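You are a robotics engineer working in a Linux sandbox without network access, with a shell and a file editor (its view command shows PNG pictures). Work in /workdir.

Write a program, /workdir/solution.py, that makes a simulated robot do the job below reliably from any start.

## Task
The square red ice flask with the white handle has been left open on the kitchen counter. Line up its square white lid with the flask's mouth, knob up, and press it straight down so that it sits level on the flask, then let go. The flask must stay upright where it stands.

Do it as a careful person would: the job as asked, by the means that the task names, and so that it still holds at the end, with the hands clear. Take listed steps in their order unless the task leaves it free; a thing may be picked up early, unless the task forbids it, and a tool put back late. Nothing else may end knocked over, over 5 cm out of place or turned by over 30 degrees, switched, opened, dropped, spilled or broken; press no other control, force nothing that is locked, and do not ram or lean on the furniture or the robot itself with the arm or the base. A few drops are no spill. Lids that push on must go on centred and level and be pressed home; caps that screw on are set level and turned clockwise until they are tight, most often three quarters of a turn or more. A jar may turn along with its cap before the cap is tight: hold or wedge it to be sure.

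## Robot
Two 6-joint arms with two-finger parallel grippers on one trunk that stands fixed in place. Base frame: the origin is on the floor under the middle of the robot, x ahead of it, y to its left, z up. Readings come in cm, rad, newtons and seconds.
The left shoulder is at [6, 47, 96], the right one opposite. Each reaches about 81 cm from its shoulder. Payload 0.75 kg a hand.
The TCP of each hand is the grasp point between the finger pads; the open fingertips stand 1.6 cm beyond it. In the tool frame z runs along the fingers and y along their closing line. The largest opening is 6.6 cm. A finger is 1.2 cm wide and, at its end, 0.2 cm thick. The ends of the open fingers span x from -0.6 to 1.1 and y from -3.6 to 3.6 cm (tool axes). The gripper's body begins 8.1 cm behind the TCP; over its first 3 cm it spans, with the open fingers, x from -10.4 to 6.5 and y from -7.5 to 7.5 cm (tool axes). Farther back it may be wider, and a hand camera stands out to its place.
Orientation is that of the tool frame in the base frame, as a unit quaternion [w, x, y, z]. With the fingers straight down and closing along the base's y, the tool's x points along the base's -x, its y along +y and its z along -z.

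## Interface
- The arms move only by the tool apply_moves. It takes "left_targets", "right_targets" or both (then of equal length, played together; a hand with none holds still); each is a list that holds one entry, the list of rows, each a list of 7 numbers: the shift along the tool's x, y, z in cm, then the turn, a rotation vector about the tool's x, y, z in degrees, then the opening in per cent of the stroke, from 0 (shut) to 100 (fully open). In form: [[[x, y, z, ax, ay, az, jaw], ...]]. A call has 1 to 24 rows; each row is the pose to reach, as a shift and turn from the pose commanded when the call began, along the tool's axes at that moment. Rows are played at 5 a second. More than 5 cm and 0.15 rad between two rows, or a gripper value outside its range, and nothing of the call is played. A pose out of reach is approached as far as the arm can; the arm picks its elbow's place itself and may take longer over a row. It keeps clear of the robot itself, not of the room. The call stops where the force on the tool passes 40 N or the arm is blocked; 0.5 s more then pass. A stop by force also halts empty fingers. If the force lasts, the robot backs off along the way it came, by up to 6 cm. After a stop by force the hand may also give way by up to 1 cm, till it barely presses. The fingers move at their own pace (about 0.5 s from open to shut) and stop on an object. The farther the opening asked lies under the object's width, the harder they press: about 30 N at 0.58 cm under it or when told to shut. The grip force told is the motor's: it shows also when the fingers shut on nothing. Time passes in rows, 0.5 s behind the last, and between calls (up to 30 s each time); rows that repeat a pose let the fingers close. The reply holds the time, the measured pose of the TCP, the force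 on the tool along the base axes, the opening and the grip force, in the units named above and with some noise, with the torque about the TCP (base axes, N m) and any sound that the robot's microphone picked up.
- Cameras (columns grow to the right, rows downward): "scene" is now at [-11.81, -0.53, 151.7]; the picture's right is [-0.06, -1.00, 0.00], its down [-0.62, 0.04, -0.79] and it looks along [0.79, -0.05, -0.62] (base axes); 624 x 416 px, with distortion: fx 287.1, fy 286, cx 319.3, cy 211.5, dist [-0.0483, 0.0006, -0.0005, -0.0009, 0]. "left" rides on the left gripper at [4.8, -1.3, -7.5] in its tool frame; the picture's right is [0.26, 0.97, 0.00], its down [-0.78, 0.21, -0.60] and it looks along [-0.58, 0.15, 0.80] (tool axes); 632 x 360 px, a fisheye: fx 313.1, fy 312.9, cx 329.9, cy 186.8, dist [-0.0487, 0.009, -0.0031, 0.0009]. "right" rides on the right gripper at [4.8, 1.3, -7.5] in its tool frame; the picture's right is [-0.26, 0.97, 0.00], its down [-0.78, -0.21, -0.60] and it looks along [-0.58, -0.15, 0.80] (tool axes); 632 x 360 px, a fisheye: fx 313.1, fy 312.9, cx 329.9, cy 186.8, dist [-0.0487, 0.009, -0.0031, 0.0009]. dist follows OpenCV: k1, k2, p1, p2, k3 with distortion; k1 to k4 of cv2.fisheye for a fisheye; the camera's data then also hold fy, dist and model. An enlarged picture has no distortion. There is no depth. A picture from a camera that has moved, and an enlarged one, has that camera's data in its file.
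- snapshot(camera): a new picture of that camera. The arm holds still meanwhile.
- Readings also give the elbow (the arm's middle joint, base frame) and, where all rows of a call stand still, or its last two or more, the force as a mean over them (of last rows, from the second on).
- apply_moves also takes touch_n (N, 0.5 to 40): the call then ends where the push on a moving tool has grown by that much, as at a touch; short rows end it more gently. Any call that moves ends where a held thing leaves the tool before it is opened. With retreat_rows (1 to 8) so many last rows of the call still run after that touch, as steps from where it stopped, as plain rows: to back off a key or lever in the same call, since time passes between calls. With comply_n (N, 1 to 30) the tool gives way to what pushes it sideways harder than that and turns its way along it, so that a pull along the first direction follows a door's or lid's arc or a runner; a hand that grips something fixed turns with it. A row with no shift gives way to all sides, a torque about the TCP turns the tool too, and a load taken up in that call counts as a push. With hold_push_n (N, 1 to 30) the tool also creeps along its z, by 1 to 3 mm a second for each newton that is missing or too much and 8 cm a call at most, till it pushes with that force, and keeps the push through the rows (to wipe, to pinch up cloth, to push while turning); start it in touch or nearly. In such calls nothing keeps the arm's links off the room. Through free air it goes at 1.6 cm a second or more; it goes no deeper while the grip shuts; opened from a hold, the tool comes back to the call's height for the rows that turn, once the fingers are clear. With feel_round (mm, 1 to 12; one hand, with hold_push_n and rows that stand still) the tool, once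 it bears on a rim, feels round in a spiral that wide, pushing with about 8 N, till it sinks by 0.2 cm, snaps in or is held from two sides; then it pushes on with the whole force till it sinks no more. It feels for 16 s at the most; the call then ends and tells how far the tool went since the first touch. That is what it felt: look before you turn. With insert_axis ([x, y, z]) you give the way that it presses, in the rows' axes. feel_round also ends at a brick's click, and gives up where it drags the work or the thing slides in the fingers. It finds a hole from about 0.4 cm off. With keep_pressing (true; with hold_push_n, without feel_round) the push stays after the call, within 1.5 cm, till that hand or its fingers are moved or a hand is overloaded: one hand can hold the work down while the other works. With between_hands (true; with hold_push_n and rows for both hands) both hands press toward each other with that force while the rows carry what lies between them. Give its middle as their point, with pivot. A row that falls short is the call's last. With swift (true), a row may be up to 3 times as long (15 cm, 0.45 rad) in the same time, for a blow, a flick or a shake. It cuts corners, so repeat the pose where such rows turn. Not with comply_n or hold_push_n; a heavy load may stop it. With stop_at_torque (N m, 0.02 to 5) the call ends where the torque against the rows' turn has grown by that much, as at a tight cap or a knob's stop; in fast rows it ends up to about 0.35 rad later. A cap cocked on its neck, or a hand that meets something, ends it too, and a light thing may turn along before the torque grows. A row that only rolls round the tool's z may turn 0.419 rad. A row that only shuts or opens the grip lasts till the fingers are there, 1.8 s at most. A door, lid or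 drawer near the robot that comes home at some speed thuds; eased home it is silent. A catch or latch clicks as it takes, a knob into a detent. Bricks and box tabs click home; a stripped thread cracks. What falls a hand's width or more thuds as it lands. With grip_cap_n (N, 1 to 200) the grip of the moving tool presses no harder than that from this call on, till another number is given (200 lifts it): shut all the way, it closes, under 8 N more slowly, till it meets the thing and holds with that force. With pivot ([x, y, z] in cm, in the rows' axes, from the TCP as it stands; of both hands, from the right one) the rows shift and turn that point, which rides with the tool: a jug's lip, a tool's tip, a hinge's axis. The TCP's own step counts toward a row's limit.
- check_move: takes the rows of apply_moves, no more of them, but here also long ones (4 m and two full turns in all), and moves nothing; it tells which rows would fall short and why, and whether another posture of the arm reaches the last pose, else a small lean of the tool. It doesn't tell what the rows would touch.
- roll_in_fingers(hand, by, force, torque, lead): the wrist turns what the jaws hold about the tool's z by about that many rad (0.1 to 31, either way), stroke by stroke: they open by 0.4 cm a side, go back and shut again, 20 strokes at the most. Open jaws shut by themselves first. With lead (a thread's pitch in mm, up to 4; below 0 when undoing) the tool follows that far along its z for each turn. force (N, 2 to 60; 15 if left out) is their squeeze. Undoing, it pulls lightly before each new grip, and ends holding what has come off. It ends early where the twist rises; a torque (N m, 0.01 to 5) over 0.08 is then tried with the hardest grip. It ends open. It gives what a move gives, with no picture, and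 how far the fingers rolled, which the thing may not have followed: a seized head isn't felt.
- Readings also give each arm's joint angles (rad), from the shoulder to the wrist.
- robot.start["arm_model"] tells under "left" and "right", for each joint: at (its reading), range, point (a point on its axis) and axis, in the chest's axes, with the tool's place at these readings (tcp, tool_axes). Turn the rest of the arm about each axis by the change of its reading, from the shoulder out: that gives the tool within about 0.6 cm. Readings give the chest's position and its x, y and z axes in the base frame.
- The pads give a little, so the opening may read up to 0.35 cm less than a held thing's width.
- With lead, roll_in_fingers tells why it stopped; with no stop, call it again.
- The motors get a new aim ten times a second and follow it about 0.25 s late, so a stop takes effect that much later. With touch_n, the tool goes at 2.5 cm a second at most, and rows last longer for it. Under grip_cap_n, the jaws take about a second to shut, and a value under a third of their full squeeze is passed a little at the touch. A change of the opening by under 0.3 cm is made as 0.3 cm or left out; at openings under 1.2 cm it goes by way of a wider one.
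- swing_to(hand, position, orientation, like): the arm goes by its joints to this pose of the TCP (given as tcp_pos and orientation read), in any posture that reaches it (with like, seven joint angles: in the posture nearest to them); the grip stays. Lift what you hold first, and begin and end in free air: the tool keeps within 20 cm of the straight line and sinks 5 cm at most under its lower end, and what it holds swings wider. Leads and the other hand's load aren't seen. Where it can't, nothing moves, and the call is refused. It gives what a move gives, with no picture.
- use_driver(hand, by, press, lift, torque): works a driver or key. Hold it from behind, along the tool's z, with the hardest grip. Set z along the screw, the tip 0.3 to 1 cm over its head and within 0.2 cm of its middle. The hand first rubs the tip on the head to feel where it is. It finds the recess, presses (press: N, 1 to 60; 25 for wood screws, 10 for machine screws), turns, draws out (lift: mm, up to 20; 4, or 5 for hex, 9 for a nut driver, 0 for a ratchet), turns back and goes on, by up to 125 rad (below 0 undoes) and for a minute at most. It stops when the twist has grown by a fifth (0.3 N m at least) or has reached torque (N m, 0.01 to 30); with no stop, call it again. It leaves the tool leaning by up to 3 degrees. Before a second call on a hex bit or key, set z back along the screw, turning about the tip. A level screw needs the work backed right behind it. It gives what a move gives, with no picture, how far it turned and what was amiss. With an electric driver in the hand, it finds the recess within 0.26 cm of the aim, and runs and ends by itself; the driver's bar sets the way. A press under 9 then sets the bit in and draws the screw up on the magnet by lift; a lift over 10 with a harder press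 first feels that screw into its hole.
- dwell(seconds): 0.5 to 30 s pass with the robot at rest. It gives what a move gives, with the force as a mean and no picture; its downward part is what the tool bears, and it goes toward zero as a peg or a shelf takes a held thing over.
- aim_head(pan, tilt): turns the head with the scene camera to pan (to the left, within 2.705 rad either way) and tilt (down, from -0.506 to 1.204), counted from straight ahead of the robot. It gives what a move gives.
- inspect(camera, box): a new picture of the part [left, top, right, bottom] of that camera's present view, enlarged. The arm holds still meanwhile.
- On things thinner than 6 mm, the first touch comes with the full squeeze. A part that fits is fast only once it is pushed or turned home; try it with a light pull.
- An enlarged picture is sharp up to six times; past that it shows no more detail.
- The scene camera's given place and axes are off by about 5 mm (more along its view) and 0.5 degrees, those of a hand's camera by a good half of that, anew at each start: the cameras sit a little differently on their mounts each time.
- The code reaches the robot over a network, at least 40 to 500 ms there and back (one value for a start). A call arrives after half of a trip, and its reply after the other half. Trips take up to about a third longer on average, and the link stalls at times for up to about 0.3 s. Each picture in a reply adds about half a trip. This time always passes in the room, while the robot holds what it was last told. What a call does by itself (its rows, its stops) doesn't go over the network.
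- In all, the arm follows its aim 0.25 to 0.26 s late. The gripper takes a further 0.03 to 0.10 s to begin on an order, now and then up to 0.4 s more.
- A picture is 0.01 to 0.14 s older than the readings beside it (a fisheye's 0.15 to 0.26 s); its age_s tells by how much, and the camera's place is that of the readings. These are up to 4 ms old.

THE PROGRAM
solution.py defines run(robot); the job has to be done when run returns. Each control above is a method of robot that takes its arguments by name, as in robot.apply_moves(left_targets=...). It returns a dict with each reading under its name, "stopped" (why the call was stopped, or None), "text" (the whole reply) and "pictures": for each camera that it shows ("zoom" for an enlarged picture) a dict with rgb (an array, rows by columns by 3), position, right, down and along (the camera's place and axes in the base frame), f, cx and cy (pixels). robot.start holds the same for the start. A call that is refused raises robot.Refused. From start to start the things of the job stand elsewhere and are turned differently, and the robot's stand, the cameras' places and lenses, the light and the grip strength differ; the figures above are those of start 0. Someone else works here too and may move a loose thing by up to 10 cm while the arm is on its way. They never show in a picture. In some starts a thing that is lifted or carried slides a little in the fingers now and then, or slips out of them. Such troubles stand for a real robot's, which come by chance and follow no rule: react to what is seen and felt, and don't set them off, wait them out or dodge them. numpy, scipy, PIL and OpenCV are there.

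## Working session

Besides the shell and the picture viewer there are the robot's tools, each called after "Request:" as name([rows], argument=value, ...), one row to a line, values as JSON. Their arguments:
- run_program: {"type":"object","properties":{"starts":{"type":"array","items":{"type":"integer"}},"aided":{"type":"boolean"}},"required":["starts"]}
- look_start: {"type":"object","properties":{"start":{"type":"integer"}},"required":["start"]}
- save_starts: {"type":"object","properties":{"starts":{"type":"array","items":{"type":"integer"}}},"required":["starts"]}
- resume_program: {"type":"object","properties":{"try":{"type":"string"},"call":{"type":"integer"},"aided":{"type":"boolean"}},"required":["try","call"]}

Start 0 reads:
t: 0.0
left_tcp_pos: [25.94, 65.07, 112.05]
left_orientation: [-0.011, -0.001, 1.0, -0.009]
left_wrist_force: [-0.3, -1.7, 0.1]
left_wrist_torque: [0.03, 0.04, 0.0]
left_finger_gap: 6.6
left_finger_force: 0.1
left_joint angles: [-0.735, -0.262, 0.0, 1.648, -0.003, 1.784, -0.735]
left_elbow: [4.5, 45.7, 126.49]
right_tcp_pos: [26.43, -11.82, 112.94]
right_orientation: [-0.004, -0.001, 1.0, -0.004]
right_wrist_force: [0.3, 0.1, 0.3]
right_wrist_torque: [-0.03, 0.05, 0.0]
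right_finger_gap: 6.6
right_finger_force: 0.2
right_joint angles: [1.044, 0.216, 0.0, 1.054, 0.003, 1.883, 1.042]
right_elbow: [12.18, -36.39, 123.99]
chest position: [0.0, -0.02, 95.99]
chest axes: [[1.0, 0.0, 0.0], [0.0, 1.0, 0.0], [0.0, 0.0, 1.0]]
head pan, tilt: [-0.059, 0.665]
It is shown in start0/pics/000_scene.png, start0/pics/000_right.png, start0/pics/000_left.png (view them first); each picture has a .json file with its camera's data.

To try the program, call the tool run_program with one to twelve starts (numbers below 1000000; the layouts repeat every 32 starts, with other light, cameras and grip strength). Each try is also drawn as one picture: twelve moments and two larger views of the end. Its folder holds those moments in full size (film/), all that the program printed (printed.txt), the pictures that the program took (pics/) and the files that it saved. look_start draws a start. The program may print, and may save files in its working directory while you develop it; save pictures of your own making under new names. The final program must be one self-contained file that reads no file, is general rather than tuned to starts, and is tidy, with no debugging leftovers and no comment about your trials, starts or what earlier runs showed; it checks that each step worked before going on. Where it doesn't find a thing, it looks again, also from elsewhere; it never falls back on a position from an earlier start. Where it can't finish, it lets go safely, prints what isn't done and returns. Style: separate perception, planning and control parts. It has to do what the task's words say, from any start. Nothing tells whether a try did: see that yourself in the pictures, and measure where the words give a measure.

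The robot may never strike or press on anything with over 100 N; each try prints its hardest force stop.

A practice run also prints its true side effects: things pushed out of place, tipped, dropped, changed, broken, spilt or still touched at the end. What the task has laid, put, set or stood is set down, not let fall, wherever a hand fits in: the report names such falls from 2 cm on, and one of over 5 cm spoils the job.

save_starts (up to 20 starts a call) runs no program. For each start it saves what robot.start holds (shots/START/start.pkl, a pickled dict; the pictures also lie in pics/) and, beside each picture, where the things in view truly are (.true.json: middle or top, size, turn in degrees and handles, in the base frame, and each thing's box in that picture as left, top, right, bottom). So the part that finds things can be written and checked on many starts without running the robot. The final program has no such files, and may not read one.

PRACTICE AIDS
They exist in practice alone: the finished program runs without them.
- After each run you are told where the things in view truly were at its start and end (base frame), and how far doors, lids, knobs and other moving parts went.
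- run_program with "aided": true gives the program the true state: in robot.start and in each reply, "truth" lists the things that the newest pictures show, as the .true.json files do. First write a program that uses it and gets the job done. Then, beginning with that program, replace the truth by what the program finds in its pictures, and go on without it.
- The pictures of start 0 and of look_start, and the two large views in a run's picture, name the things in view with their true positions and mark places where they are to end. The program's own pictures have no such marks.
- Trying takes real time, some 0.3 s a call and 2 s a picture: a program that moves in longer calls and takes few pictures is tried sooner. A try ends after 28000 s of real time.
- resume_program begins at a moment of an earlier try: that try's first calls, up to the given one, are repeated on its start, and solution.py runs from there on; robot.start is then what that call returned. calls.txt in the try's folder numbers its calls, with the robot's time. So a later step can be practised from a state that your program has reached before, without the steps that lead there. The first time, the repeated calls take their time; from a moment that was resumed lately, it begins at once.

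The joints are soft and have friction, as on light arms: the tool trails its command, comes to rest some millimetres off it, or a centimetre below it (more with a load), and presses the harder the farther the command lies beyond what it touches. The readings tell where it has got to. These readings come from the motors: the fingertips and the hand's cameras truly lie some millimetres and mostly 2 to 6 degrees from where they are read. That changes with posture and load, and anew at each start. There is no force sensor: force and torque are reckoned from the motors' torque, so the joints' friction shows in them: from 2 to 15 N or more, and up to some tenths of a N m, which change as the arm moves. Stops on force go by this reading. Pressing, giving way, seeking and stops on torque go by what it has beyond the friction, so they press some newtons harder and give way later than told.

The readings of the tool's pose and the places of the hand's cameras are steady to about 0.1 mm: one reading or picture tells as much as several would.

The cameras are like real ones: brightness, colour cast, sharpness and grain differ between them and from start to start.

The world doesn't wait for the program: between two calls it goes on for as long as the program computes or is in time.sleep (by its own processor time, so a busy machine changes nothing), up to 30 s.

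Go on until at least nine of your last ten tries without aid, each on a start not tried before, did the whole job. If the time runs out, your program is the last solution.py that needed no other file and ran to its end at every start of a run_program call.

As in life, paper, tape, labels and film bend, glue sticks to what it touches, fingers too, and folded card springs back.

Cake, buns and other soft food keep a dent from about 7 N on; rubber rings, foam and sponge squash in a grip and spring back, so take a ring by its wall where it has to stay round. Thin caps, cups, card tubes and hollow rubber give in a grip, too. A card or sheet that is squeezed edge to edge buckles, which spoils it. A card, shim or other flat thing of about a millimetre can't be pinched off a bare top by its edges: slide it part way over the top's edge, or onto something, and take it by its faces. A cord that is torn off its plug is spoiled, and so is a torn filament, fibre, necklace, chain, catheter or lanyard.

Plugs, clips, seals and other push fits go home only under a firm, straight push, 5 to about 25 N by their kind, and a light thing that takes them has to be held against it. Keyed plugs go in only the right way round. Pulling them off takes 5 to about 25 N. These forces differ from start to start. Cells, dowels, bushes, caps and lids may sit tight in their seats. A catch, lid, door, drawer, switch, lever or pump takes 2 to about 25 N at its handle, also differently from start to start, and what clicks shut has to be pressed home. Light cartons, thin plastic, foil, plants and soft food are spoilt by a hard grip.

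```bash
cd /workdir; ls -laR . | head -50; cat start0/pics/*.json; nproc; free -g; python3 -c "import cv2, scipy, numpy; print(cv2.__version__, scipy.__version__, numpy.__version__)"
```

```text
.:
total 16
drwxr-xr-x  4 agent agent 4096 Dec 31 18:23 .
drwxr-xr-x 22 root  root  4096 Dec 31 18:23 ..
drwxr-xr-x  2 agent agent 4096 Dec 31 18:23 pics
drwxr-xr-x  3 agent agent 4096 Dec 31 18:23 start0

./pics:
total 8
drwxr-xr-x 2 agent agent 4096 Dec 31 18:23 .
drwxr-xr-x 4 agent agent 4096 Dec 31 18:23 ..

./start0:
total 12
drwxr-xr-x 3 agent agent 4096 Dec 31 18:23 .
drwxr-xr-x 4 agent agent 4096 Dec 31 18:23 ..
drwxr-xr-x 2 agent agent 4096 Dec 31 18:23 pics

./start0/pics:
total 1100
drwxr-xr-x 2 agent agent   4096 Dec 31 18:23 .
drwxr-xr-x 3 agent agent   4096 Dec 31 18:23 ..
-rw-r--r-- 1 agent agent    272 Jan  1  1970 000_left.json
-rw-r--r-- 1 agent agent 324760 Jan  1  1970 000_left.png
-rw-r--r-- 1 agent agent    273 Jan  1  1970 000_right.json
-rw-r--r-- 1 agent agent 352452 Jan  1  1970 000_right.png
-rw-r--r-- 1 agent agent    276 Jan  1  1970 000_scene.json
-rw-r--r-- 1 agent agent 419130 Jan  1  1970 000_scene.png
{"position": [21.28, 63.9, 119.63], "right": [-0.2569, 0.9664, -0.0134], "down": [0.7885, 0.2176, 0.5753], "along": [0.5589, 0.1373, -0.8178], "f": 313.1, "cx": 329.9, "cy": 186.8, "fy": 312.9, "dist": [-0.0487, 0.009, -0.0031, 0.0009], "model": "fisheye", "age_s": 0.201}{"position": [21.7, -10.44, 120.49], "right": [0.2553, 0.9668, -0.0112], "down": [0.7801, -0.1992, 0.5932], "along": [0.5712, -0.1602, -0.805], "f": 313.1, "cx": 329.9, "cy": 186.8, "fy": 312.9, "dist": [-0.0487, 0.009, -0.0031, 0.0009], "model": "fisheye", "age_s": 0.231}{"position": [-11.81, -0.53, 151.7], "right": [-0.0597, -0.9982, 0.0], "down": [-0.6154, 0.0368, -0.7874], "along":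 [0.7859, -0.047, -0.6165], "f": 287.1, "cx": 319.3, "cy": 211.5, "fy": 286.0, "dist": [-0.0483, 0.0006, -0.0005, -0.0009, 0], "model": "radial", "age_s": 0.051}2
               total        used        free      shared  buff/cache   available
Mem:               3           0           3           0           0           3
Swap:              0           0           0
4.12.0 1.16.1 2.3.5
```

View /workdir/start0/pics/000_scene.png

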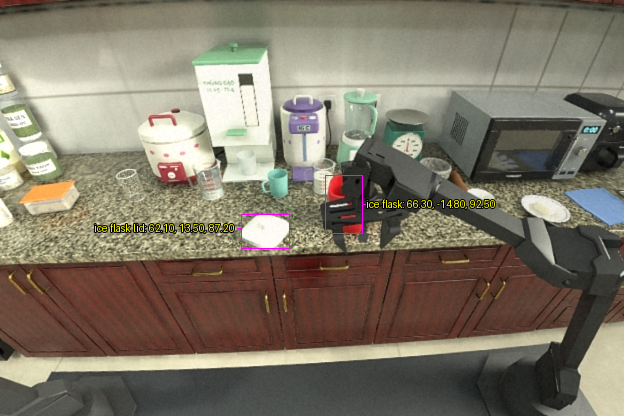

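View /workdir/start0/pics/000_right.png

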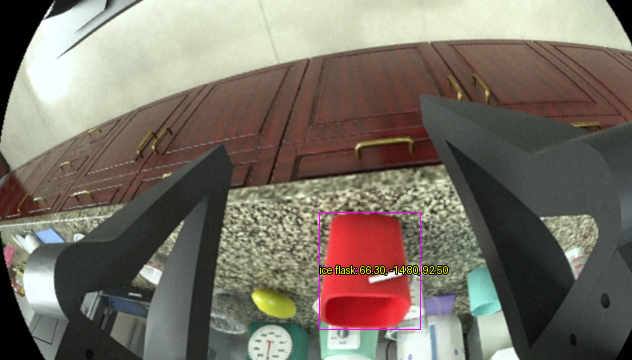

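View /workdir/start0/pics/000_left.png

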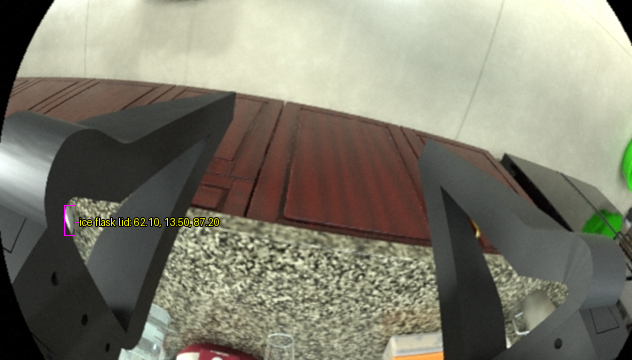

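Request:
save_starts(starts=[0,1,2,3,4,5,6,7,8,9,10,11,12,13,14,15,16,17,18,19])

```text
shots/0: start.pkl, pics/000_scene.true.json, pics/000_right.true.json, pics/000_left.true.json
shots/1: start.pkl, pics/000_scene.true.json, pics/000_right.true.json, pics/000_left.true.json
shots/2: start.pkl, pics/000_scene.true.json, pics/000_right.true.json, pics/000_left.true.json
shots/3: start.pkl, pics/000_scene.true.json, pics/000_right.true.json, pics/000_left.true.json
shots/4: start.pkl, pics/000_scene.true.json, pics/000_right.true.json, pics/000_left.true.json
shots/5: start.pkl, pics/000_scene.true.json, pics/000_right.true.json, pics/000_left.true.json
shots/6: start.pkl, pics/000_scene.true.json, pics/000_right.true.json, pics/000_left.true.json
shots/7: start.pkl, pics/000_scene.true.json, pics/000_right.true.json, pics/000_left.true.json
shots/8: start.pkl, pics/000_scene.true.json, pics/000_right.true.json, pics/000_left.true.json
shots/9: start.pkl, pics/000_scene.true.json, pics/000_right.true.json, pics/000_left.true.json
shots/10: start.pkl, pics/000_scene.true.json, pics/000_right.true.json, pics/000_left.true.json
shots/11: start.pkl, pics/000_scene.true.json, pics/000_right.true.json, pics/000_left.true.json
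shots/12: start.pkl, pics/000_scene.true.json, pics/000_right.true.json, pics/000_left.true.json
shots/13: start.pkl, pics/000_scene.true.json, pics/000_right.true.json, pics/000_left.true.json
shots/14: start.pkl, pics/000_scene.true.json, pics/000_right.true.json, pics/000_left.true.json
shots/15: start.pkl, pics/000_scene.true.json, pics/000_right.true.json, pics/000_left.true.json
shots/16: start.pkl, pics/000_scene.true.json, pics/000_right.true.json, pics/000_left.true.json
shots/17: start.pkl, pics/000_scene.true.json, pics/000_right.true.json, pics/000_left.true.json
shots/18: start.pkl, pics/000_scene.true.json, pics/000_right.true.json, pics/000_left.true.json
shots/19: start.pkl, pics/000_scene.true.json, pics/000_right.true.json, pics/000_left.true.json
```

```bash
cd /workdir; ls shots/0 shots/0/pics; cat shots/0/pics/000_scene.true.json; echo; cat shots/0/pics/000_right.true.json; echo; python3 -c "
import pickle, numpy as np
d=pickle.load(open('shots/0/start.pkl','rb'))
for k,v in d.items():
    if k=='pictures':
        for c,p in v.items(): print(c,{a:(b.shape if hasattr(b,'shape') and b.size>9 else b) for a,b in p.items()})
    else: print(k,':',v)
"
```

```text
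shots/0:
pics
start.pkl

shots/0/pics:
000_left.json
000_left.png
000_left.true.json
000_right.json
000_right.png
000_right.true.json
000_scene.json
000_scene.png
000_scene.true.json
{"time_s": 0.0, "things": [{"name": "ice flask lid", "centre": [62.1, 13.5, 87.2], "size": [14.2, 14.2, 4.5], "yaw": 151.0, "tilt": 0, "foot_top_z": [85.0, 89.5], "box": [241, 214, 289, 248]}, {"name": "ice flask", "centre": [66.3, -14.8, 92.5], "size": [16.0, 14.4, 15.0], "yaw": -13.0, "tilt": 0, "foot_top_z": [85.0, 100.0], "box": [325, 175, 362, 233]}]}
{"time_s": 0.0, "things": [{"name": "ice flask lid", "centre": [62.1, 13.5, 87.2], "size": [14.2, 14.2, 4.5], "yaw": 151.0, "tilt": 0, "foot_top_z": [85.0, 89.5]}, {"name": "ice flask", "centre": [66.3, -14.8, 92.5], "size": [16.0, 14.4, 15.0], "yaw": -13.0, "tilt": 0, "foot_top_z": [85.0, 100.0], "box": [319, 212, 420, 329]}]}
stopped : None
text : t: 0.0
left_tcp_pos: [25.94, 65.07, 112.05]
left_orientation: [-0.011, -0.001, 1.0, -0.009]
left_wrist_force: [-0.3, -1.7, 0.1]
left_wrist_torque: [0.03, 0.04, 0.0]
left_finger_gap: 6.6
left_finger_force: 0.1
left_joint angles: [-0.735, -0.262, 0.0, 1.648, -0.003, 1.784, -0.735]
left_elbow: [4.5, 45.7, 126.49]
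right_tcp_pos: [26.43, -11.82, 112.94]
right_orientation: [-0.004, -0.001, 1.0, -0.004]
right_wrist_force: [0.3, 0.1, 0.3]
right_wrist_torque: [-0.03, 0.05, 0.0]
right_finger_gap: 6.6
right_finger_force: 0.2
right_joint angles: [1.044, 0.216, 0.0, 1.054, 0.003, 1.883, 1.042]
right_elbow: [12.18, -36.39, 123.99]
chest position: [0.0, -0.02, 95.99]
chest axes: [[1.0, 0.0, 0.0], [0.0, 1.0, 0.0], [0.0, 0.0, 1.0]]
head pan, tilt: [-0.059, 0.665]
t : 0.0
left_tcp_pos : [25.94, 65.07, 112.05]
left_orientation : [-0.011, -0.001, 1.0, -0.009]
left_wrist_force : [-0.3, -1.7, 0.1]
left_wrist_torque : [0.03, 0.04, 0.0]
left_finger_gap : 6.6
left_finger_force : 0.1
left_joint angles : [-0.735, -0.262, 0.0, 1.648, -0.003, 1.784, -0.735]
left_elbow : [4.5, 45.7, 126.49]
right_tcp_pos : [26.43, -11.82, 112.94]
right_orientation : [-0.004, -0.001, 1.0, -0.004]
right_wrist_force : [0.3, 0.1, 0.3]
right_wrist_torque : [-0.03, 0.05, 0.0]
right_finger_gap : 6.6
right_finger_force : 0.2
right_joint angles : [1.044, 0.216, 0.0, 1.054, 0.003, 1.883, 1.042]
right_elbow : [12.18, -36.39, 123.99]
chest position : [0.0, -0.02, 95.99]
chest axes : [[1.0, 0.0, 0.0], [0.0, 1.0, 0.0], [0.0, 0.0, 1.0]]
head pan, tilt : [-0.059, 0.665]
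scene {'position': array([-11.81,  -0.53, 151.7 ]), 'right': array([-0.0597, -0.9982,  0.    ]), 'down': array([-0.6154,  0.0368, -0.7874]), 'along': array([ 0.7859, -0.047 , -0.6165]), 'f': 287.1, 'cx': 319.3, 'cy': 211.5, 'fy': 286.0, 'dist': array([-0.0483,  0.0006, -0.0005, -0.0009,  0.    ]), 'model': 'radial', 'age_s': 0.051, 'rgb': (416, 624, 3)}
right {'position': array([ 21.7 , -10.44, 120.49]), 'right': array([ 0.2553,  0.9668, -0.0112]), 'down': array([ 0.7801, -0.1992,  0.5932]), 'along': array([ 0.5712, -0.1602, -0.805 ]), 'f': 313.1, 'cx': 329.9, 'cy': 186.8, 'fy': 312.9, 'dist': array([-0.0487,  0.009 , -0.0031,  0.0009]), 'model': 'fisheye', 'age_s': 0.231, 'rgb': (360, 632, 3)}
left {'position': array([ 21.28,  63.9 , 119.63]), 'right': array([-0.2569,  0.9664, -0.0134]), 'down': array([0.7885, 0.2176, 0.5753]), 'along': array([ 0.5589,  0.1373, -0.8178]), 'f': 313.1, 'cx': 329.9, 'cy': 186.8, 'fy': 312.9, 'dist': array([-0.0487,  0.009 , -0.0031,  0.0009]), 'model': 'fisheye', 'age_s': 0.201, 'rgb': (360, 632, 3)}
arm_model : {'left': {'at': [-0.73443, -0.26093, 0.0, 1.64794, -0.00279, 1.7846, -0.73409], 'range': [[-3.05433, 3.05433], [-1.81514, 1.22173], [0.0, 0.0], [0.03491, 3.10669], [-3.05433, 3.05433], [-1.8326, 2.19911], [-3.05433, 3.05433]], 'point': [[6.0, 47.0, -4.81], [6.0, 47.0, 0.0], [6.0, 47.0, 0.0], [4.53, 45.67, 30.52], [19.12, 58.85, 34.18], [26.42, 65.43, 36.0], [26.16, 65.25, 25.53]], 'axis': [[0.0, 0.0, -1.0], [-0.6701, 0.7422, 0.0], [0.0, 0.0, 0.0], [-0.6701, 0.7422, 0.0], [-0.7297, -0.6589, -0.1828], [-0.6705, 0.7419, 0.0028], [0.0241, 0.018, 0.9995]], 'slides': [False, False, False, False, False, False, False], 'tcp': [25.94, 65.07, 16.04], 'tool_axes': [[-0.9997, -0.0014, 0.0234], [-0.0018, 0.9998, -0.018], [-0.0233, -0.018, -0.9996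]]}, 'right': {'at': [1.04318, 0.21642, 0.0, 1.05348, 0.00367, 1.88321, 1.04231], 'range': [[-3.05433, 3.05433], [-1.81514, 1.22173], [0.0, 0.0], [0.03491, 3.10669], [-3.05433, 3.05433], [-1.8326, 2.19911], [-3.05433, 3.05433]], 'point': [[6.0, -47.0, -4.8], [6.0, -47.0, 0.0], [6.0, -47.0, 0.0], [12.17, -36.41, 28.02], [21.79, -19.9, 33.95], [26.6, -11.65, 36.91], [26.5, -11.74, 26.44]], 'axis': [[0.0, 0.0, 1.0], [-0.864, 0.5035, 0.0], [0.0, 0.0, 0.0], [-0.864, 0.5035, 0.0], [0.4808, 0.8252, 0.2964], [-0.8646, 0.5025, 0.0035], [-0.0088, -0.0081, -0.9999]], 'slides': [False, False, False, False, False, False, False], 'tcp': [26.43, -11.82, 16.94], 'tool_axes': [[-1.0, -0.0013, 0.0081], [-0.0013, 1.0, -0.0081], [-0.008, -0.0081, -0.9999]]}}
```

Request:
save_starts(starts=[20,21,22,23,24,25,26,27,28,29,30,31])

```text
shots/20: start.pkl, pics/000_scene.true.json, pics/000_right.true.json, pics/000_left.true.json
shots/21: start.pkl, pics/000_scene.true.json, pics/000_right.true.json, pics/000_left.true.json
shots/22: start.pkl, pics/000_scene.true.json, pics/000_right.true.json, pics/000_left.true.json
shots/23: start.pkl, pics/000_scene.true.json, pics/000_right.true.json, pics/000_left.true.json
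shots/24: start.pkl, pics/000_scene.true.json, pics/000_right.true.json, pics/000_left.true.json
shots/25: start.pkl, pics/000_scene.true.json, pics/000_right.true.json, pics/000_left.true.json
shots/26: start.pkl, pics/000_scene.true.json, pics/000_right.true.json, pics/000_left.true.json
shots/27: start.pkl, pics/000_scene.true.json, pics/000_right.true.json, pics/000_left.true.json
shots/28: start.pkl, pics/000_scene.true.json, pics/000_right.true.json, pics/000_left.true.json
shots/29: start.pkl, pics/000_scene.true.json, pics/000_right.true.json, pics/000_left.true.json
shots/30: start.pkl, pics/000_scene.true.json, pics/000_right.true.json, pics/000_left.true.json
shots/31: start.pkl, pics/000_scene.true.json, pics/000_right.true.json, pics/000_left.true.json
```

```bash
cd /workdir; python3 -c "
import pickle, numpy as np, json, os
for s in range(32):
    if not os.path.exists(f'shots/{s}'): continue
    d=pickle.load(open(f'shots/{s}/start.pkl','rb'))
    t=json.load(open(f'shots/{s}/pics/000_scene.true.json'))['things']
    print(s,[(x['name'][4:],x['centre'],x['size'],x['yaw']) for x in t], d['left_tcp_pos'], d['right_tcp_pos'], d['head pan, tilt'], d['pictures']['scene']['position'], d['chest position'])
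"
```

```text
0 [('flask lid', [62.1, 13.5, 87.2], [14.2, 14.2, 4.5], 151.0), ('flask', [66.3, -14.8, 92.5], [16.0, 14.4, 15.0], -13.0)] [25.94, 65.07, 112.05] [26.43, -11.82, 112.94] [-0.059, 0.665] [-11.81  -0.53 151.7 ] [0.0, -0.02, 95.99]
1 [('flask lid', [59.3, 10.0, 87.2], [14.2, 14.2, 4.5], 82.0), ('flask', [60.7, -13.6, 92.5], [16.0, 14.4, 15.0], 16.0)] [26.26, 64.61, 112.04] [31.31, -16.63, 112.95] [-0.112, 0.698] [-11.98  -0.97 151.41] [0.0, -0.01, 96.01]
2 [('flask lid', [57.3, 16.2, 87.2], [14.2, 14.2, 4.5], -10.0), ('flask', [58.2, -11.8, 92.5], [16.0, 14.4, 15.0], 13.0)] [27.36, 9.65, 112.86] [27.51, -9.16, 112.84] [-0.246, 0.67] [-12.08  -2.16 151.65] [0.0, -0.0, 96.01]
3 [('flask lid', [64.1, 17.4, 87.2], [14.2, 14.2, 4.5], 99.0), ('flask', [61.2, -2.5, 92.5], [16.0, 14.4, 15.0], 61.0)] [30.44, 18.21, 112.98] [28.14, -7.02, 112.87] [-0.066, 0.852] [-12.67  -0.53 150.11] [0.01, 0.01, 96.01]
4 [('flask lid', [60.1, 15.0, 87.2], [14.2, 14.2, 4.5], 172.0), ('flask', [64.3, -6.9, 92.5], [16.0, 14.4, 15.0], 59.0)] [26.21, 12.5, 115.89] [27.58, -9.0, 112.81] [-0.058, 0.728] [-12.06  -0.51 151.14] [0.01, 0.01, 96.0]
5 [('flask lid', [58.8, 28.8, 87.2], [14.2, 14.2, 4.5], 155.0), ('flask', [64.1, -15.0, 92.5], [16.0, 14.4, 15.0], -72.0)] [29.58, 19.56, 112.95] [27.57, -8.98, 112.91] [0.098, 0.827] [-12.56   0.8  150.3 ] [0.01, 0.0, 96.0]
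6 [('flask lid', [55.9, 0.7, 87.2], [14.2, 14.2, 4.5], 79.0), ('flask', [58.6, -21.9, 92.5], [16.0, 14.4, 15.0], 43.0)] [27.78, 8.53, 112.85] [31.21, -16.86, 112.98] [-0.311, 0.899] [-13.29  -2.38 149.73] [0.01, -0.01, 95.99]
7 [('flask lid', [63.3, 24.5, 87.2], [14.2, 14.2, 4.5], 78.0), ('flask', [60.3, -19.6, 92.5], [16.0, 14.4, 15.0], -53.0)] [25.0, 65.95, 112.31] [27.94, -7.93, 112.94] [-0.033, 0.846] [-12.63  -0.27 150.15] [-0.01, 0.01, 96.0]
8 [('flask lid', [61.1, 13.5, 87.2], [14.2, 14.2, 4.5], -85.0), ('flask', [62.4, -9.3, 92.5], [16.0, 14.4, 15.0], -85.0)] [25.1, 65.9, 112.1] [27.27, -9.7, 112.88] [-0.044, 0.679] [-11.86  -0.39 151.58] [0.01, -0.0, 96.01]
9 [('flask lid', [66.4, 18.7, 87.2], [14.2, 14.2, 4.5], -25.0), ('flask', [63.2, -11.0, 92.5], [16.0, 14.4, 15.0], 53.0)] [31.11, 17.01, 112.95] [27.9, -7.99, 112.85] [0.038, 0.757] [-12.2    0.32 150.89] [0.02, 0.01, 96.01]
10 [('flask lid', [61.0, 11.1, 87.2], [14.2, 14.2, 4.5], -60.0), ('flask', [60.5, -13.6, 92.5], [16.0, 14.4, 15.0], 64.0)] [26.07, 64.88, 112.12] [30.9, -17.31, 112.99] [-0.105, 0.681] [-11.91  -0.93 151.55] [-0.0, -0.02, 95.99]
11 [('flask lid', [61.7, 18.3, 87.2], [14.2, 14.2, 4.5], -12.0), ('flask', [60.9, -2.2, 92.5], [16.0, 14.4, 15.0], 173.0)] [31.16, 16.91, 112.98] [27.6, -8.93, 112.78] [0.161, 0.668] [-11.93   1.42 151.66] [0.0, -0.01, 96.0]
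12 [('flask lid', [62.6, 15.6, 87.2], [14.2, 14.2, 4.5], -167.0), ('flask', [66.4, -6.4, 92.5], [16.0, 14.4, 15.0], -100.0)] [31.25, 16.76, 112.87] [27.0, -10.59, 112.92] [-0.246, 0.782] [-12.56  -2.04 150.68] [-0.01, -0.01, 96.0]
13 [('flask lid', [62.0, 21.8, 87.2], [14.2, 14.2, 4.5], -78.0), ('flask', [66.2, -17.3, 92.5], [16.0, 14.4, 15.0], 75.0)] [25.01, 65.93, 111.88] [26.47, -11.68, 112.87] [0.202, 0.792] [-12.52   1.68 150.59] [-0.01, -0.0, 96.01]
14 [('flask lid', [61.0, 16.2, 87.2], [14.2, 14.2, 4.5], 119.0), ('flask', [57.3, -7.0, 92.5], [16.0, 14.4, 15.0], -158.0)] [30.43, 18.16, 112.91] [26.82, -11.02, 112.94] [-0.162, 0.702] [-12.06  -1.41 151.37] [-0.0, -0.02, 96.0]
15 [('flask lid', [59.5, 9.5, 87.2], [14.2, 14.2, 4.5], -100.0), ('flask', [58.3, -15.6, 92.5], [16.0, 14.4, 15.0], 134.0)] [26.98, 10.79, 112.9] [27.18, -10.24, 112.89] [0.099, 0.52] [-11.38   0.93 153.02] [-0.0, -0.0, 96.01]
16 [('flask lid', [61.0, 9.3, 87.2], [14.2, 14.2, 4.5], 83.0), ('flask', [58.8, -17.3, 92.5], [16.0, 14.4, 15.0], -114.0)] [26.84, 63.95, 112.66] [26.64, -11.41, 112.95] [0.178, 0.71] [-12.12   1.54 151.3 ] [0.02, -0.01, 96.0]
17 [('flask lid', [64.2, 18.2, 87.2], [14.2, 14.2, 4.5], 173.0), ('flask', [62.4, -1.9, 92.5], [16.0, 14.4, 15.0], -107.0)] [31.02, 17.18, 112.95] [27.97, -7.83, 112.88] [0.325, 0.635] [-12.16   2.87 151.96] [-0.0, 0.01, 96.01]
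18 [('flask lid', [63.8, 20.3, 87.2], [14.2, 14.2, 4.5], -87.0), ('flask', [60.1, -4.9, 92.5], [16.0, 14.4, 15.0], 147.0)] [23.18, 67.64, 112.28] [27.48, -9.27, 112.84] [0.18, 0.574] [-11.63   1.65 152.53] [-0.0, 0.01, 96.01]
19 [('flask lid', [62.0, 4.3, 87.2], [14.2, 14.2, 4.5], -110.0), ('flask', [56.7, -21.0, 92.5], [16.0, 14.4, 15.0], 74.0)] [28.11, 62.33, 112.33] [28.94, -20.38, 113.03] [-0.305, 0.623] [-12.07  -2.72 152.07] [-0.0, -0.01, 96.02]
20 [('flask lid', [58.2, 2.7, 87.2], [14.2, 14.2, 4.5], 25.0), ('flask', [64.6, -20.8, 92.5], [16.0, 14.4, 15.0], 96.0)] [39.67, 47.06, 112.61] [28.71, -20.86, 112.98] [0.099, 0.609] [-11.11   0.95 151.84] [0.01, -0.0, 96.0]
21 [('flask lid', [62.0, 13.5, 87.2], [14.2, 14.2, 4.5], -37.0), ('flask', [62.4, -7.6, 92.5], [16.0, 14.4, 15.0], 85.0)] [24.82, 66.14, 112.29] [26.78, -11.23, 112.92] [0.253, 0.632] [-11.96   2.26 151.99] [0.0, -0.03, 96.0]
22 [('flask lid', [62.8, 16.9, 87.2], [14.2, 14.2, 4.5], 91.0), ('flask', [70.3, -14.3, 92.5], [16.0, 14.4, 15.0], -105.0)] [25.35, 65.68, 112.36] [26.72, -11.37, 112.9] [0.016, 0.801] [-1.2400e+01  1.3000e-01  1.5053e+02] [-0.01, 0.0, 95.98]
23 [('flask lid', [57.3, 23.3, 87.2], [14.2, 14.2, 4.5], -95.0), ('flask', [64.2, -15.0, 92.5], [16.0, 14.4, 15.0], 52.0)] [24.42, 66.54, 112.03] [28.08, -7.3, 112.88] [-0.016, 0.681] [-1.1860e+01 -1.4000e-01  1.5156e+02] [0.0, -0.02, 96.01]
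24 [('flask lid', [57.5, 22.6, 87.2], [14.2, 14.2, 4.5], -153.0), ('flask', [62.0, -8.7, 92.5], [16.0, 14.4, 15.0], -173.0)] [31.09, 17.08, 112.92] [28.5, -5.41, 112.8] [-0.117, 0.621] [-11.7   -1.06 152.08] [0.03, 0.01, 96.0]
25 [('flask lid', [61.6, 20.0, 87.2], [14.2, 14.2, 4.5], -107.0), ('flask', [63.0, -7.6, 92.5], [16.0, 14.4, 15.0], -162.0)] [31.32, 16.56, 112.94] [27.54, -9.12, 112.85] [0.035, 0.67] [-11.82   0.3  151.66] [-0.01, 0.01, 95.99]
26 [('flask lid', [58.6, 31.4, 87.2], [14.2, 14.2, 4.5], -168.0), ('flask', [59.0, -12.8, 92.5], [16.0, 14.4, 15.0], -38.0)] [22.67, 68.09, 112.35] [27.55, -9.09, 112.94] [-0.028, 0.55] [-11.42  -0.26 152.74] [0.02, -0.03, 95.99]
27 [('flask lid', [56.0, 12.9, 87.2], [14.2, 14.2, 4.5], 109.0), ('flask', [62.1, -8.2, 92.5], [16.0, 14.4, 15.0], 82.0)] [26.63, 11.62, 112.89] [27.02, -10.55, 112.91] [-0.211, 0.668] [-12.01  -1.86 151.67] [-0.0, -0.02, 96.01]
28 [('flask lid', [64.3, 11.3, 87.2], [14.2, 14.2, 4.5], 88.0), ('flask', [63.8, -15.5, 92.5], [16.0, 14.4, 15.0], 123.0)] [26.25, 64.64, 112.34] [26.84, -11.0, 112.9] [-0.269, 0.738] [-12.41  -2.29 151.05] [0.01, 0.01, 96.02]
29 [('flask lid', [59.3, 27.0, 87.2], [14.2, 14.2, 4.5], -160.0), ('flask', [65.9, -15.6, 92.5], [16.0, 14.4, 15.0], 11.0)] [24.04, 66.95, 112.27] [27.72, -8.59, 112.86] [0.173, 0.559] [-11.58   1.6  152.67] [-0.01, -0.01, 95.98]
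30 [('flask lid', [59.4, 17.0, 87.2], [14.2, 14.2, 4.5], 111.0), ('flask', [57.4, -11.4, 92.5], [16.0, 14.4, 15.0], 101.0)] [24.76, 66.24, 112.49] [26.75, -11.31, 112.96] [-0.253, 0.878] [-13.06  -1.98 149.9 ] [0.0, -0.02, 96.01]
31 [('flask lid', [60.8, 19.9, 87.2], [14.2, 14.2, 4.5], 173.0), ('flask', [63.5, -6.0, 92.5], [16.0, 14.4, 15.0], -110.0)] [30.51, 18.12, 112.97] [28.34, -6.23, 112.84] [0.073, 0.574] [-11.52   0.67 152.52] [-0.0, -0.01, 96.01]
```

```bash
cd /workdir; mkdir -p view; cat > mont.py <<'E'
import pickle, numpy as np, cv2, sys
def mont(ims, cols):
    h=max(i.shape[0] for i in ims); w=max(i.shape[1] for i in ims)
    rows=(len(ims)+cols-1)//cols
    o=np.zeros((rows*h,cols*w,3),np.uint8)
    for k,i in enumerate(ims):
        o[k//cols*h:k//cols*h+i.shape[0],k%cols*w:k%cols*w+i.shape[1]]=i
    return o
def save(p,rgb): cv2.imwrite(p,rgb[...,::-1])
E
python3 -c "
from mont import *
for g in range(2):
  ims=[]
  for s in range(1+g*9,10+g*9):
    d=pickle.load(open(f'shots/{s}/start.pkl','rb'))
    im=d['pictures']['scene']['rgb'].copy(); cv2.putText(im,str(s),(5,25),0,1,(255,255,0),2); ims.append(im)
  save(f'view/m{g}.png',mont(ims,3))
"
```

```text
(no output)
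```

View /workdir/view/m0.png

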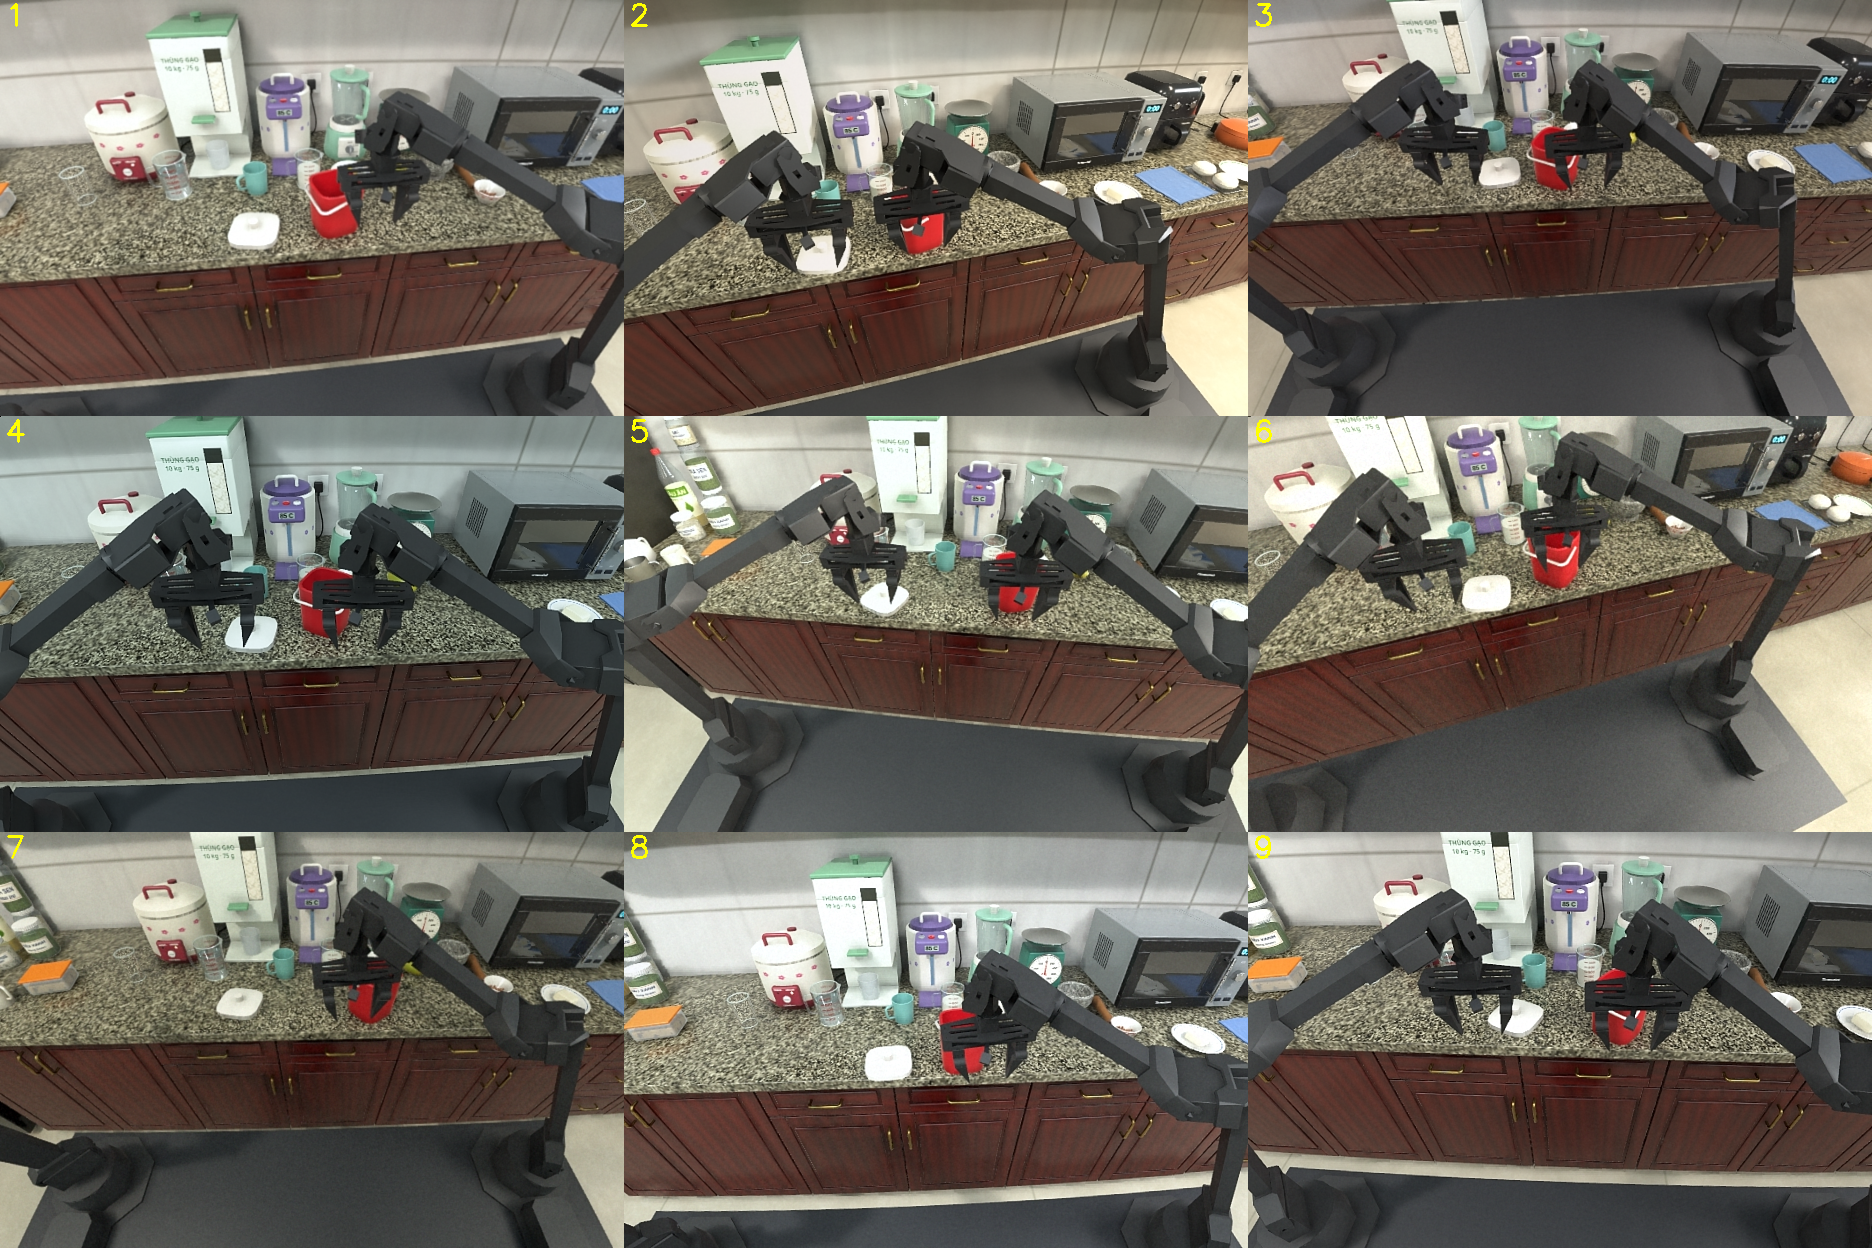

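View /workdir/view/m1.png

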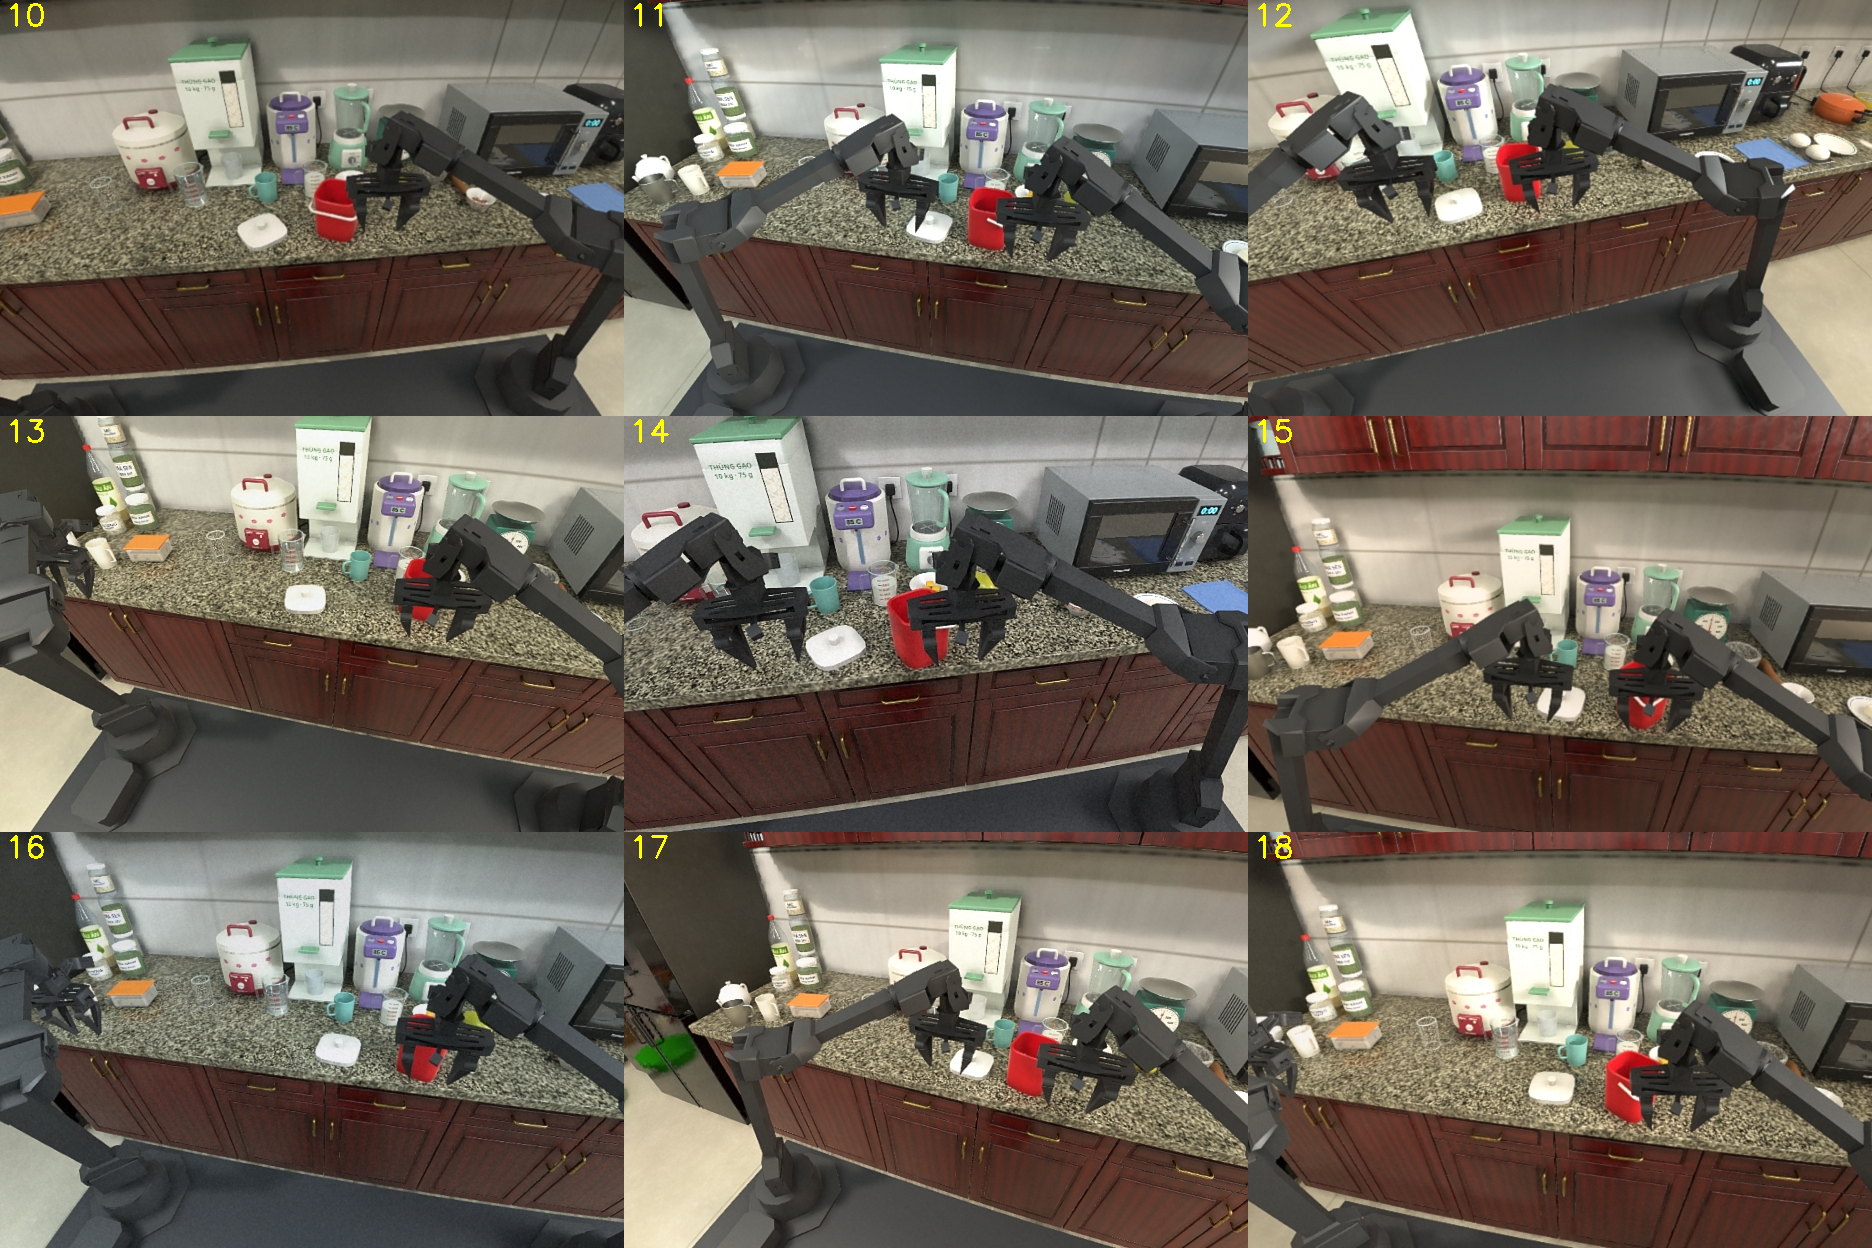

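```bash
cd /workdir
python3 -c "
import pickle, numpy as np, json
np.set_printoptions(precision=2,suppress=True)
for s in (0,2):
  d=pickle.load(open(f'shots/{s}/start.pkl','rb'))
  for h in ('left','right'):
    m=d['arm_model'][h]; P=np.array(m['point'])
    print(h,np.linalg.norm(P[3]-P[1]),np.linalg.norm(P[5]-P[3]),np.linalg.norm(np.array(m['tcp'])-P[5]), m['at'])
for s in range(32):
    t=json.load(open(f'shots/{s}/pics/000_scene.true.json'))['things']
    l=np.array(t[0]['centre'][:2]); f=np.array(t[1]['centre'][:2])
    L=np.array([6,47]);R=np.array([6,-47]); n=np.linalg.norm
    print(s,'lid L %.0f R %.0f | flask L %.0f R %.0f | sep %.0f'%(n(l-L),n(l-R),n(f-L),n(f-R),n(l-f)))
"
cat > solution.py <<'E'
import numpy as np, pickle, cv2
from scipy.spatial.transform import Rotation as Rot
def Rq(q): return Rot.from_quat([q[1],q[2],q[3],q[0]]).as_matrix()
def qR(R):
    x,y,z,w=Rot.from_matrix(R).as_quat(); return [w,x,y,z]
def proj(c,P):
    d=np.asarray(P,float)-c['position']; return c['cx']+c['f']*(d@c['right'])/(d@c['along']), c['cy']+c['f']*(d@c['down'])/(d@c['along'])
def run(robot):
    s=robot.start
    print(s.get('truth'))
    log=[]
    for h,sg in (('left',1),('right',-1)):
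        r=robot.swing_to(hand=h,position=[26,65*sg,113],orientation=[0,0,1,0]); print(r['text'])
    r=robot.aim_head(pan=0,tilt=0.68); print(r['text'], r['pictures'].keys())
    r=robot.snapshot(camera='scene'); print(r['text']); c=r['pictures']['scene']; log.append(r)
    for t in r['truth'] if isinstance(r['truth'],list) else r['truth']['things']:
        u,v=proj(c,t['centre'])
        for w,hh in ((52,35),(40,40)):
            r2=robot.inspect(camera='scene',box=[int(u-w),int(v-hh),int(u+w),int(v+hh)]); log.append(r2); print(r2['text'])
            z=r2['pictures']['zoom']; print({k:(v.shape if k=='rgb' else v) for k,v in z.items()})
    pickle.dump(log,open('log.pkl','wb'))
E
```

```text
left 30.584312972502747 29.99433446502856 19.96901599979328 [-0.73443, -0.26093, 0.0, 1.64794, -0.00279, 1.7846, -0.73409]
right 30.58328628515909 30.005242875204324 19.971447118323695 [1.04318, 0.21642, 0.0, 1.05348, 0.00367, 1.88321, 1.04231]
left 30.58709041409464 29.991747198187703 19.971827657978626 [1.05034, 0.32027, 0.00017, 0.90268, 0.00244, 1.9326, 1.04947]
right 30.587021757601704 29.995708026316034 19.971812636813915 [1.05261, 0.34435, 0.0, 0.86551, 0.00349, 1.94552, 1.05243]
0 lid L 65 R 83 | flask L 86 R 68 | sep 29
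1 lid L 65 R 78 | flask L 82 R 64 | sep 24
2 lid L 60 R 81 | flask L 79 R 63 | sep 28
3 lid L 65 R 87 | flask L 74 R 71 | sep 20
4 lid L 63 R 82 | flask L 79 R 71 | sep 22
5 lid L 56 R 92 | flask L 85 R 66 | sep 44
6 lid L 68 R 69 | flask L 87 R 58 | sep 23
7 lid L 62 R 92 | flask L 86 R 61 | sep 44
8 lid L 64 R 82 | flask L 80 R 68 | sep 23
9 lid L 67 R 89 | flask L 81 R 68 | sep 30
10 lid L 66 R 80 | flask L 82 R 64 | sep 25
11 lid L 63 R 86 | flask L 74 R 71 | sep 21
12 lid L 65 R 84 | flask L 81 R 73 | sep 22
13 lid L 61 R 89 | flask L 88 R 67 | sep 39
14 lid L 63 R 84 | flask L 74 R 65 | sep 23
15 lid L 65 R 78 | flask L 82 R 61 | sep 25
16 lid L 67 R 79 | flask L 83 R 61 | sep 27
17 lid L 65 R 87 | flask L 75 R 72 | sep 20
18 lid L 64 R 89 | flask L 75 R 69 | sep 25
19 lid L 70 R 76 | flask L 85 R 57 | sep 26
20 lid L 68 R 72 | flask L 90 R 64 | sep 24
21 lid L 65 R 82 | flask L 78 R 69 | sep 21
22 lid L 64 R 85 | flask L 89 R 72 | sep 32
23 lid L 57 R 87 | flask L 85 R 66 | sep 39
24 lid L 57 R 87 | flask L 79 R 68 | sep 32
25 lid L 62 R 87 | flask L 79 R 69 | sep 28
26 lid L 55 R 94 | flask L 80 R 63 | sep 44
27 lid L 61 R 78 | flask L 79 R 68 | sep 22
28 lid L 68 R 82 | flask L 85 R 66 | sep 27
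29 lid L 57 R 91 | flask L 87 R 68 | sep 43
30 lid L 61 R 83 | flask L 78 R 63 | sep 28
31 lid L 61 R 86 | flask L 78 R 71 | sep 26
```

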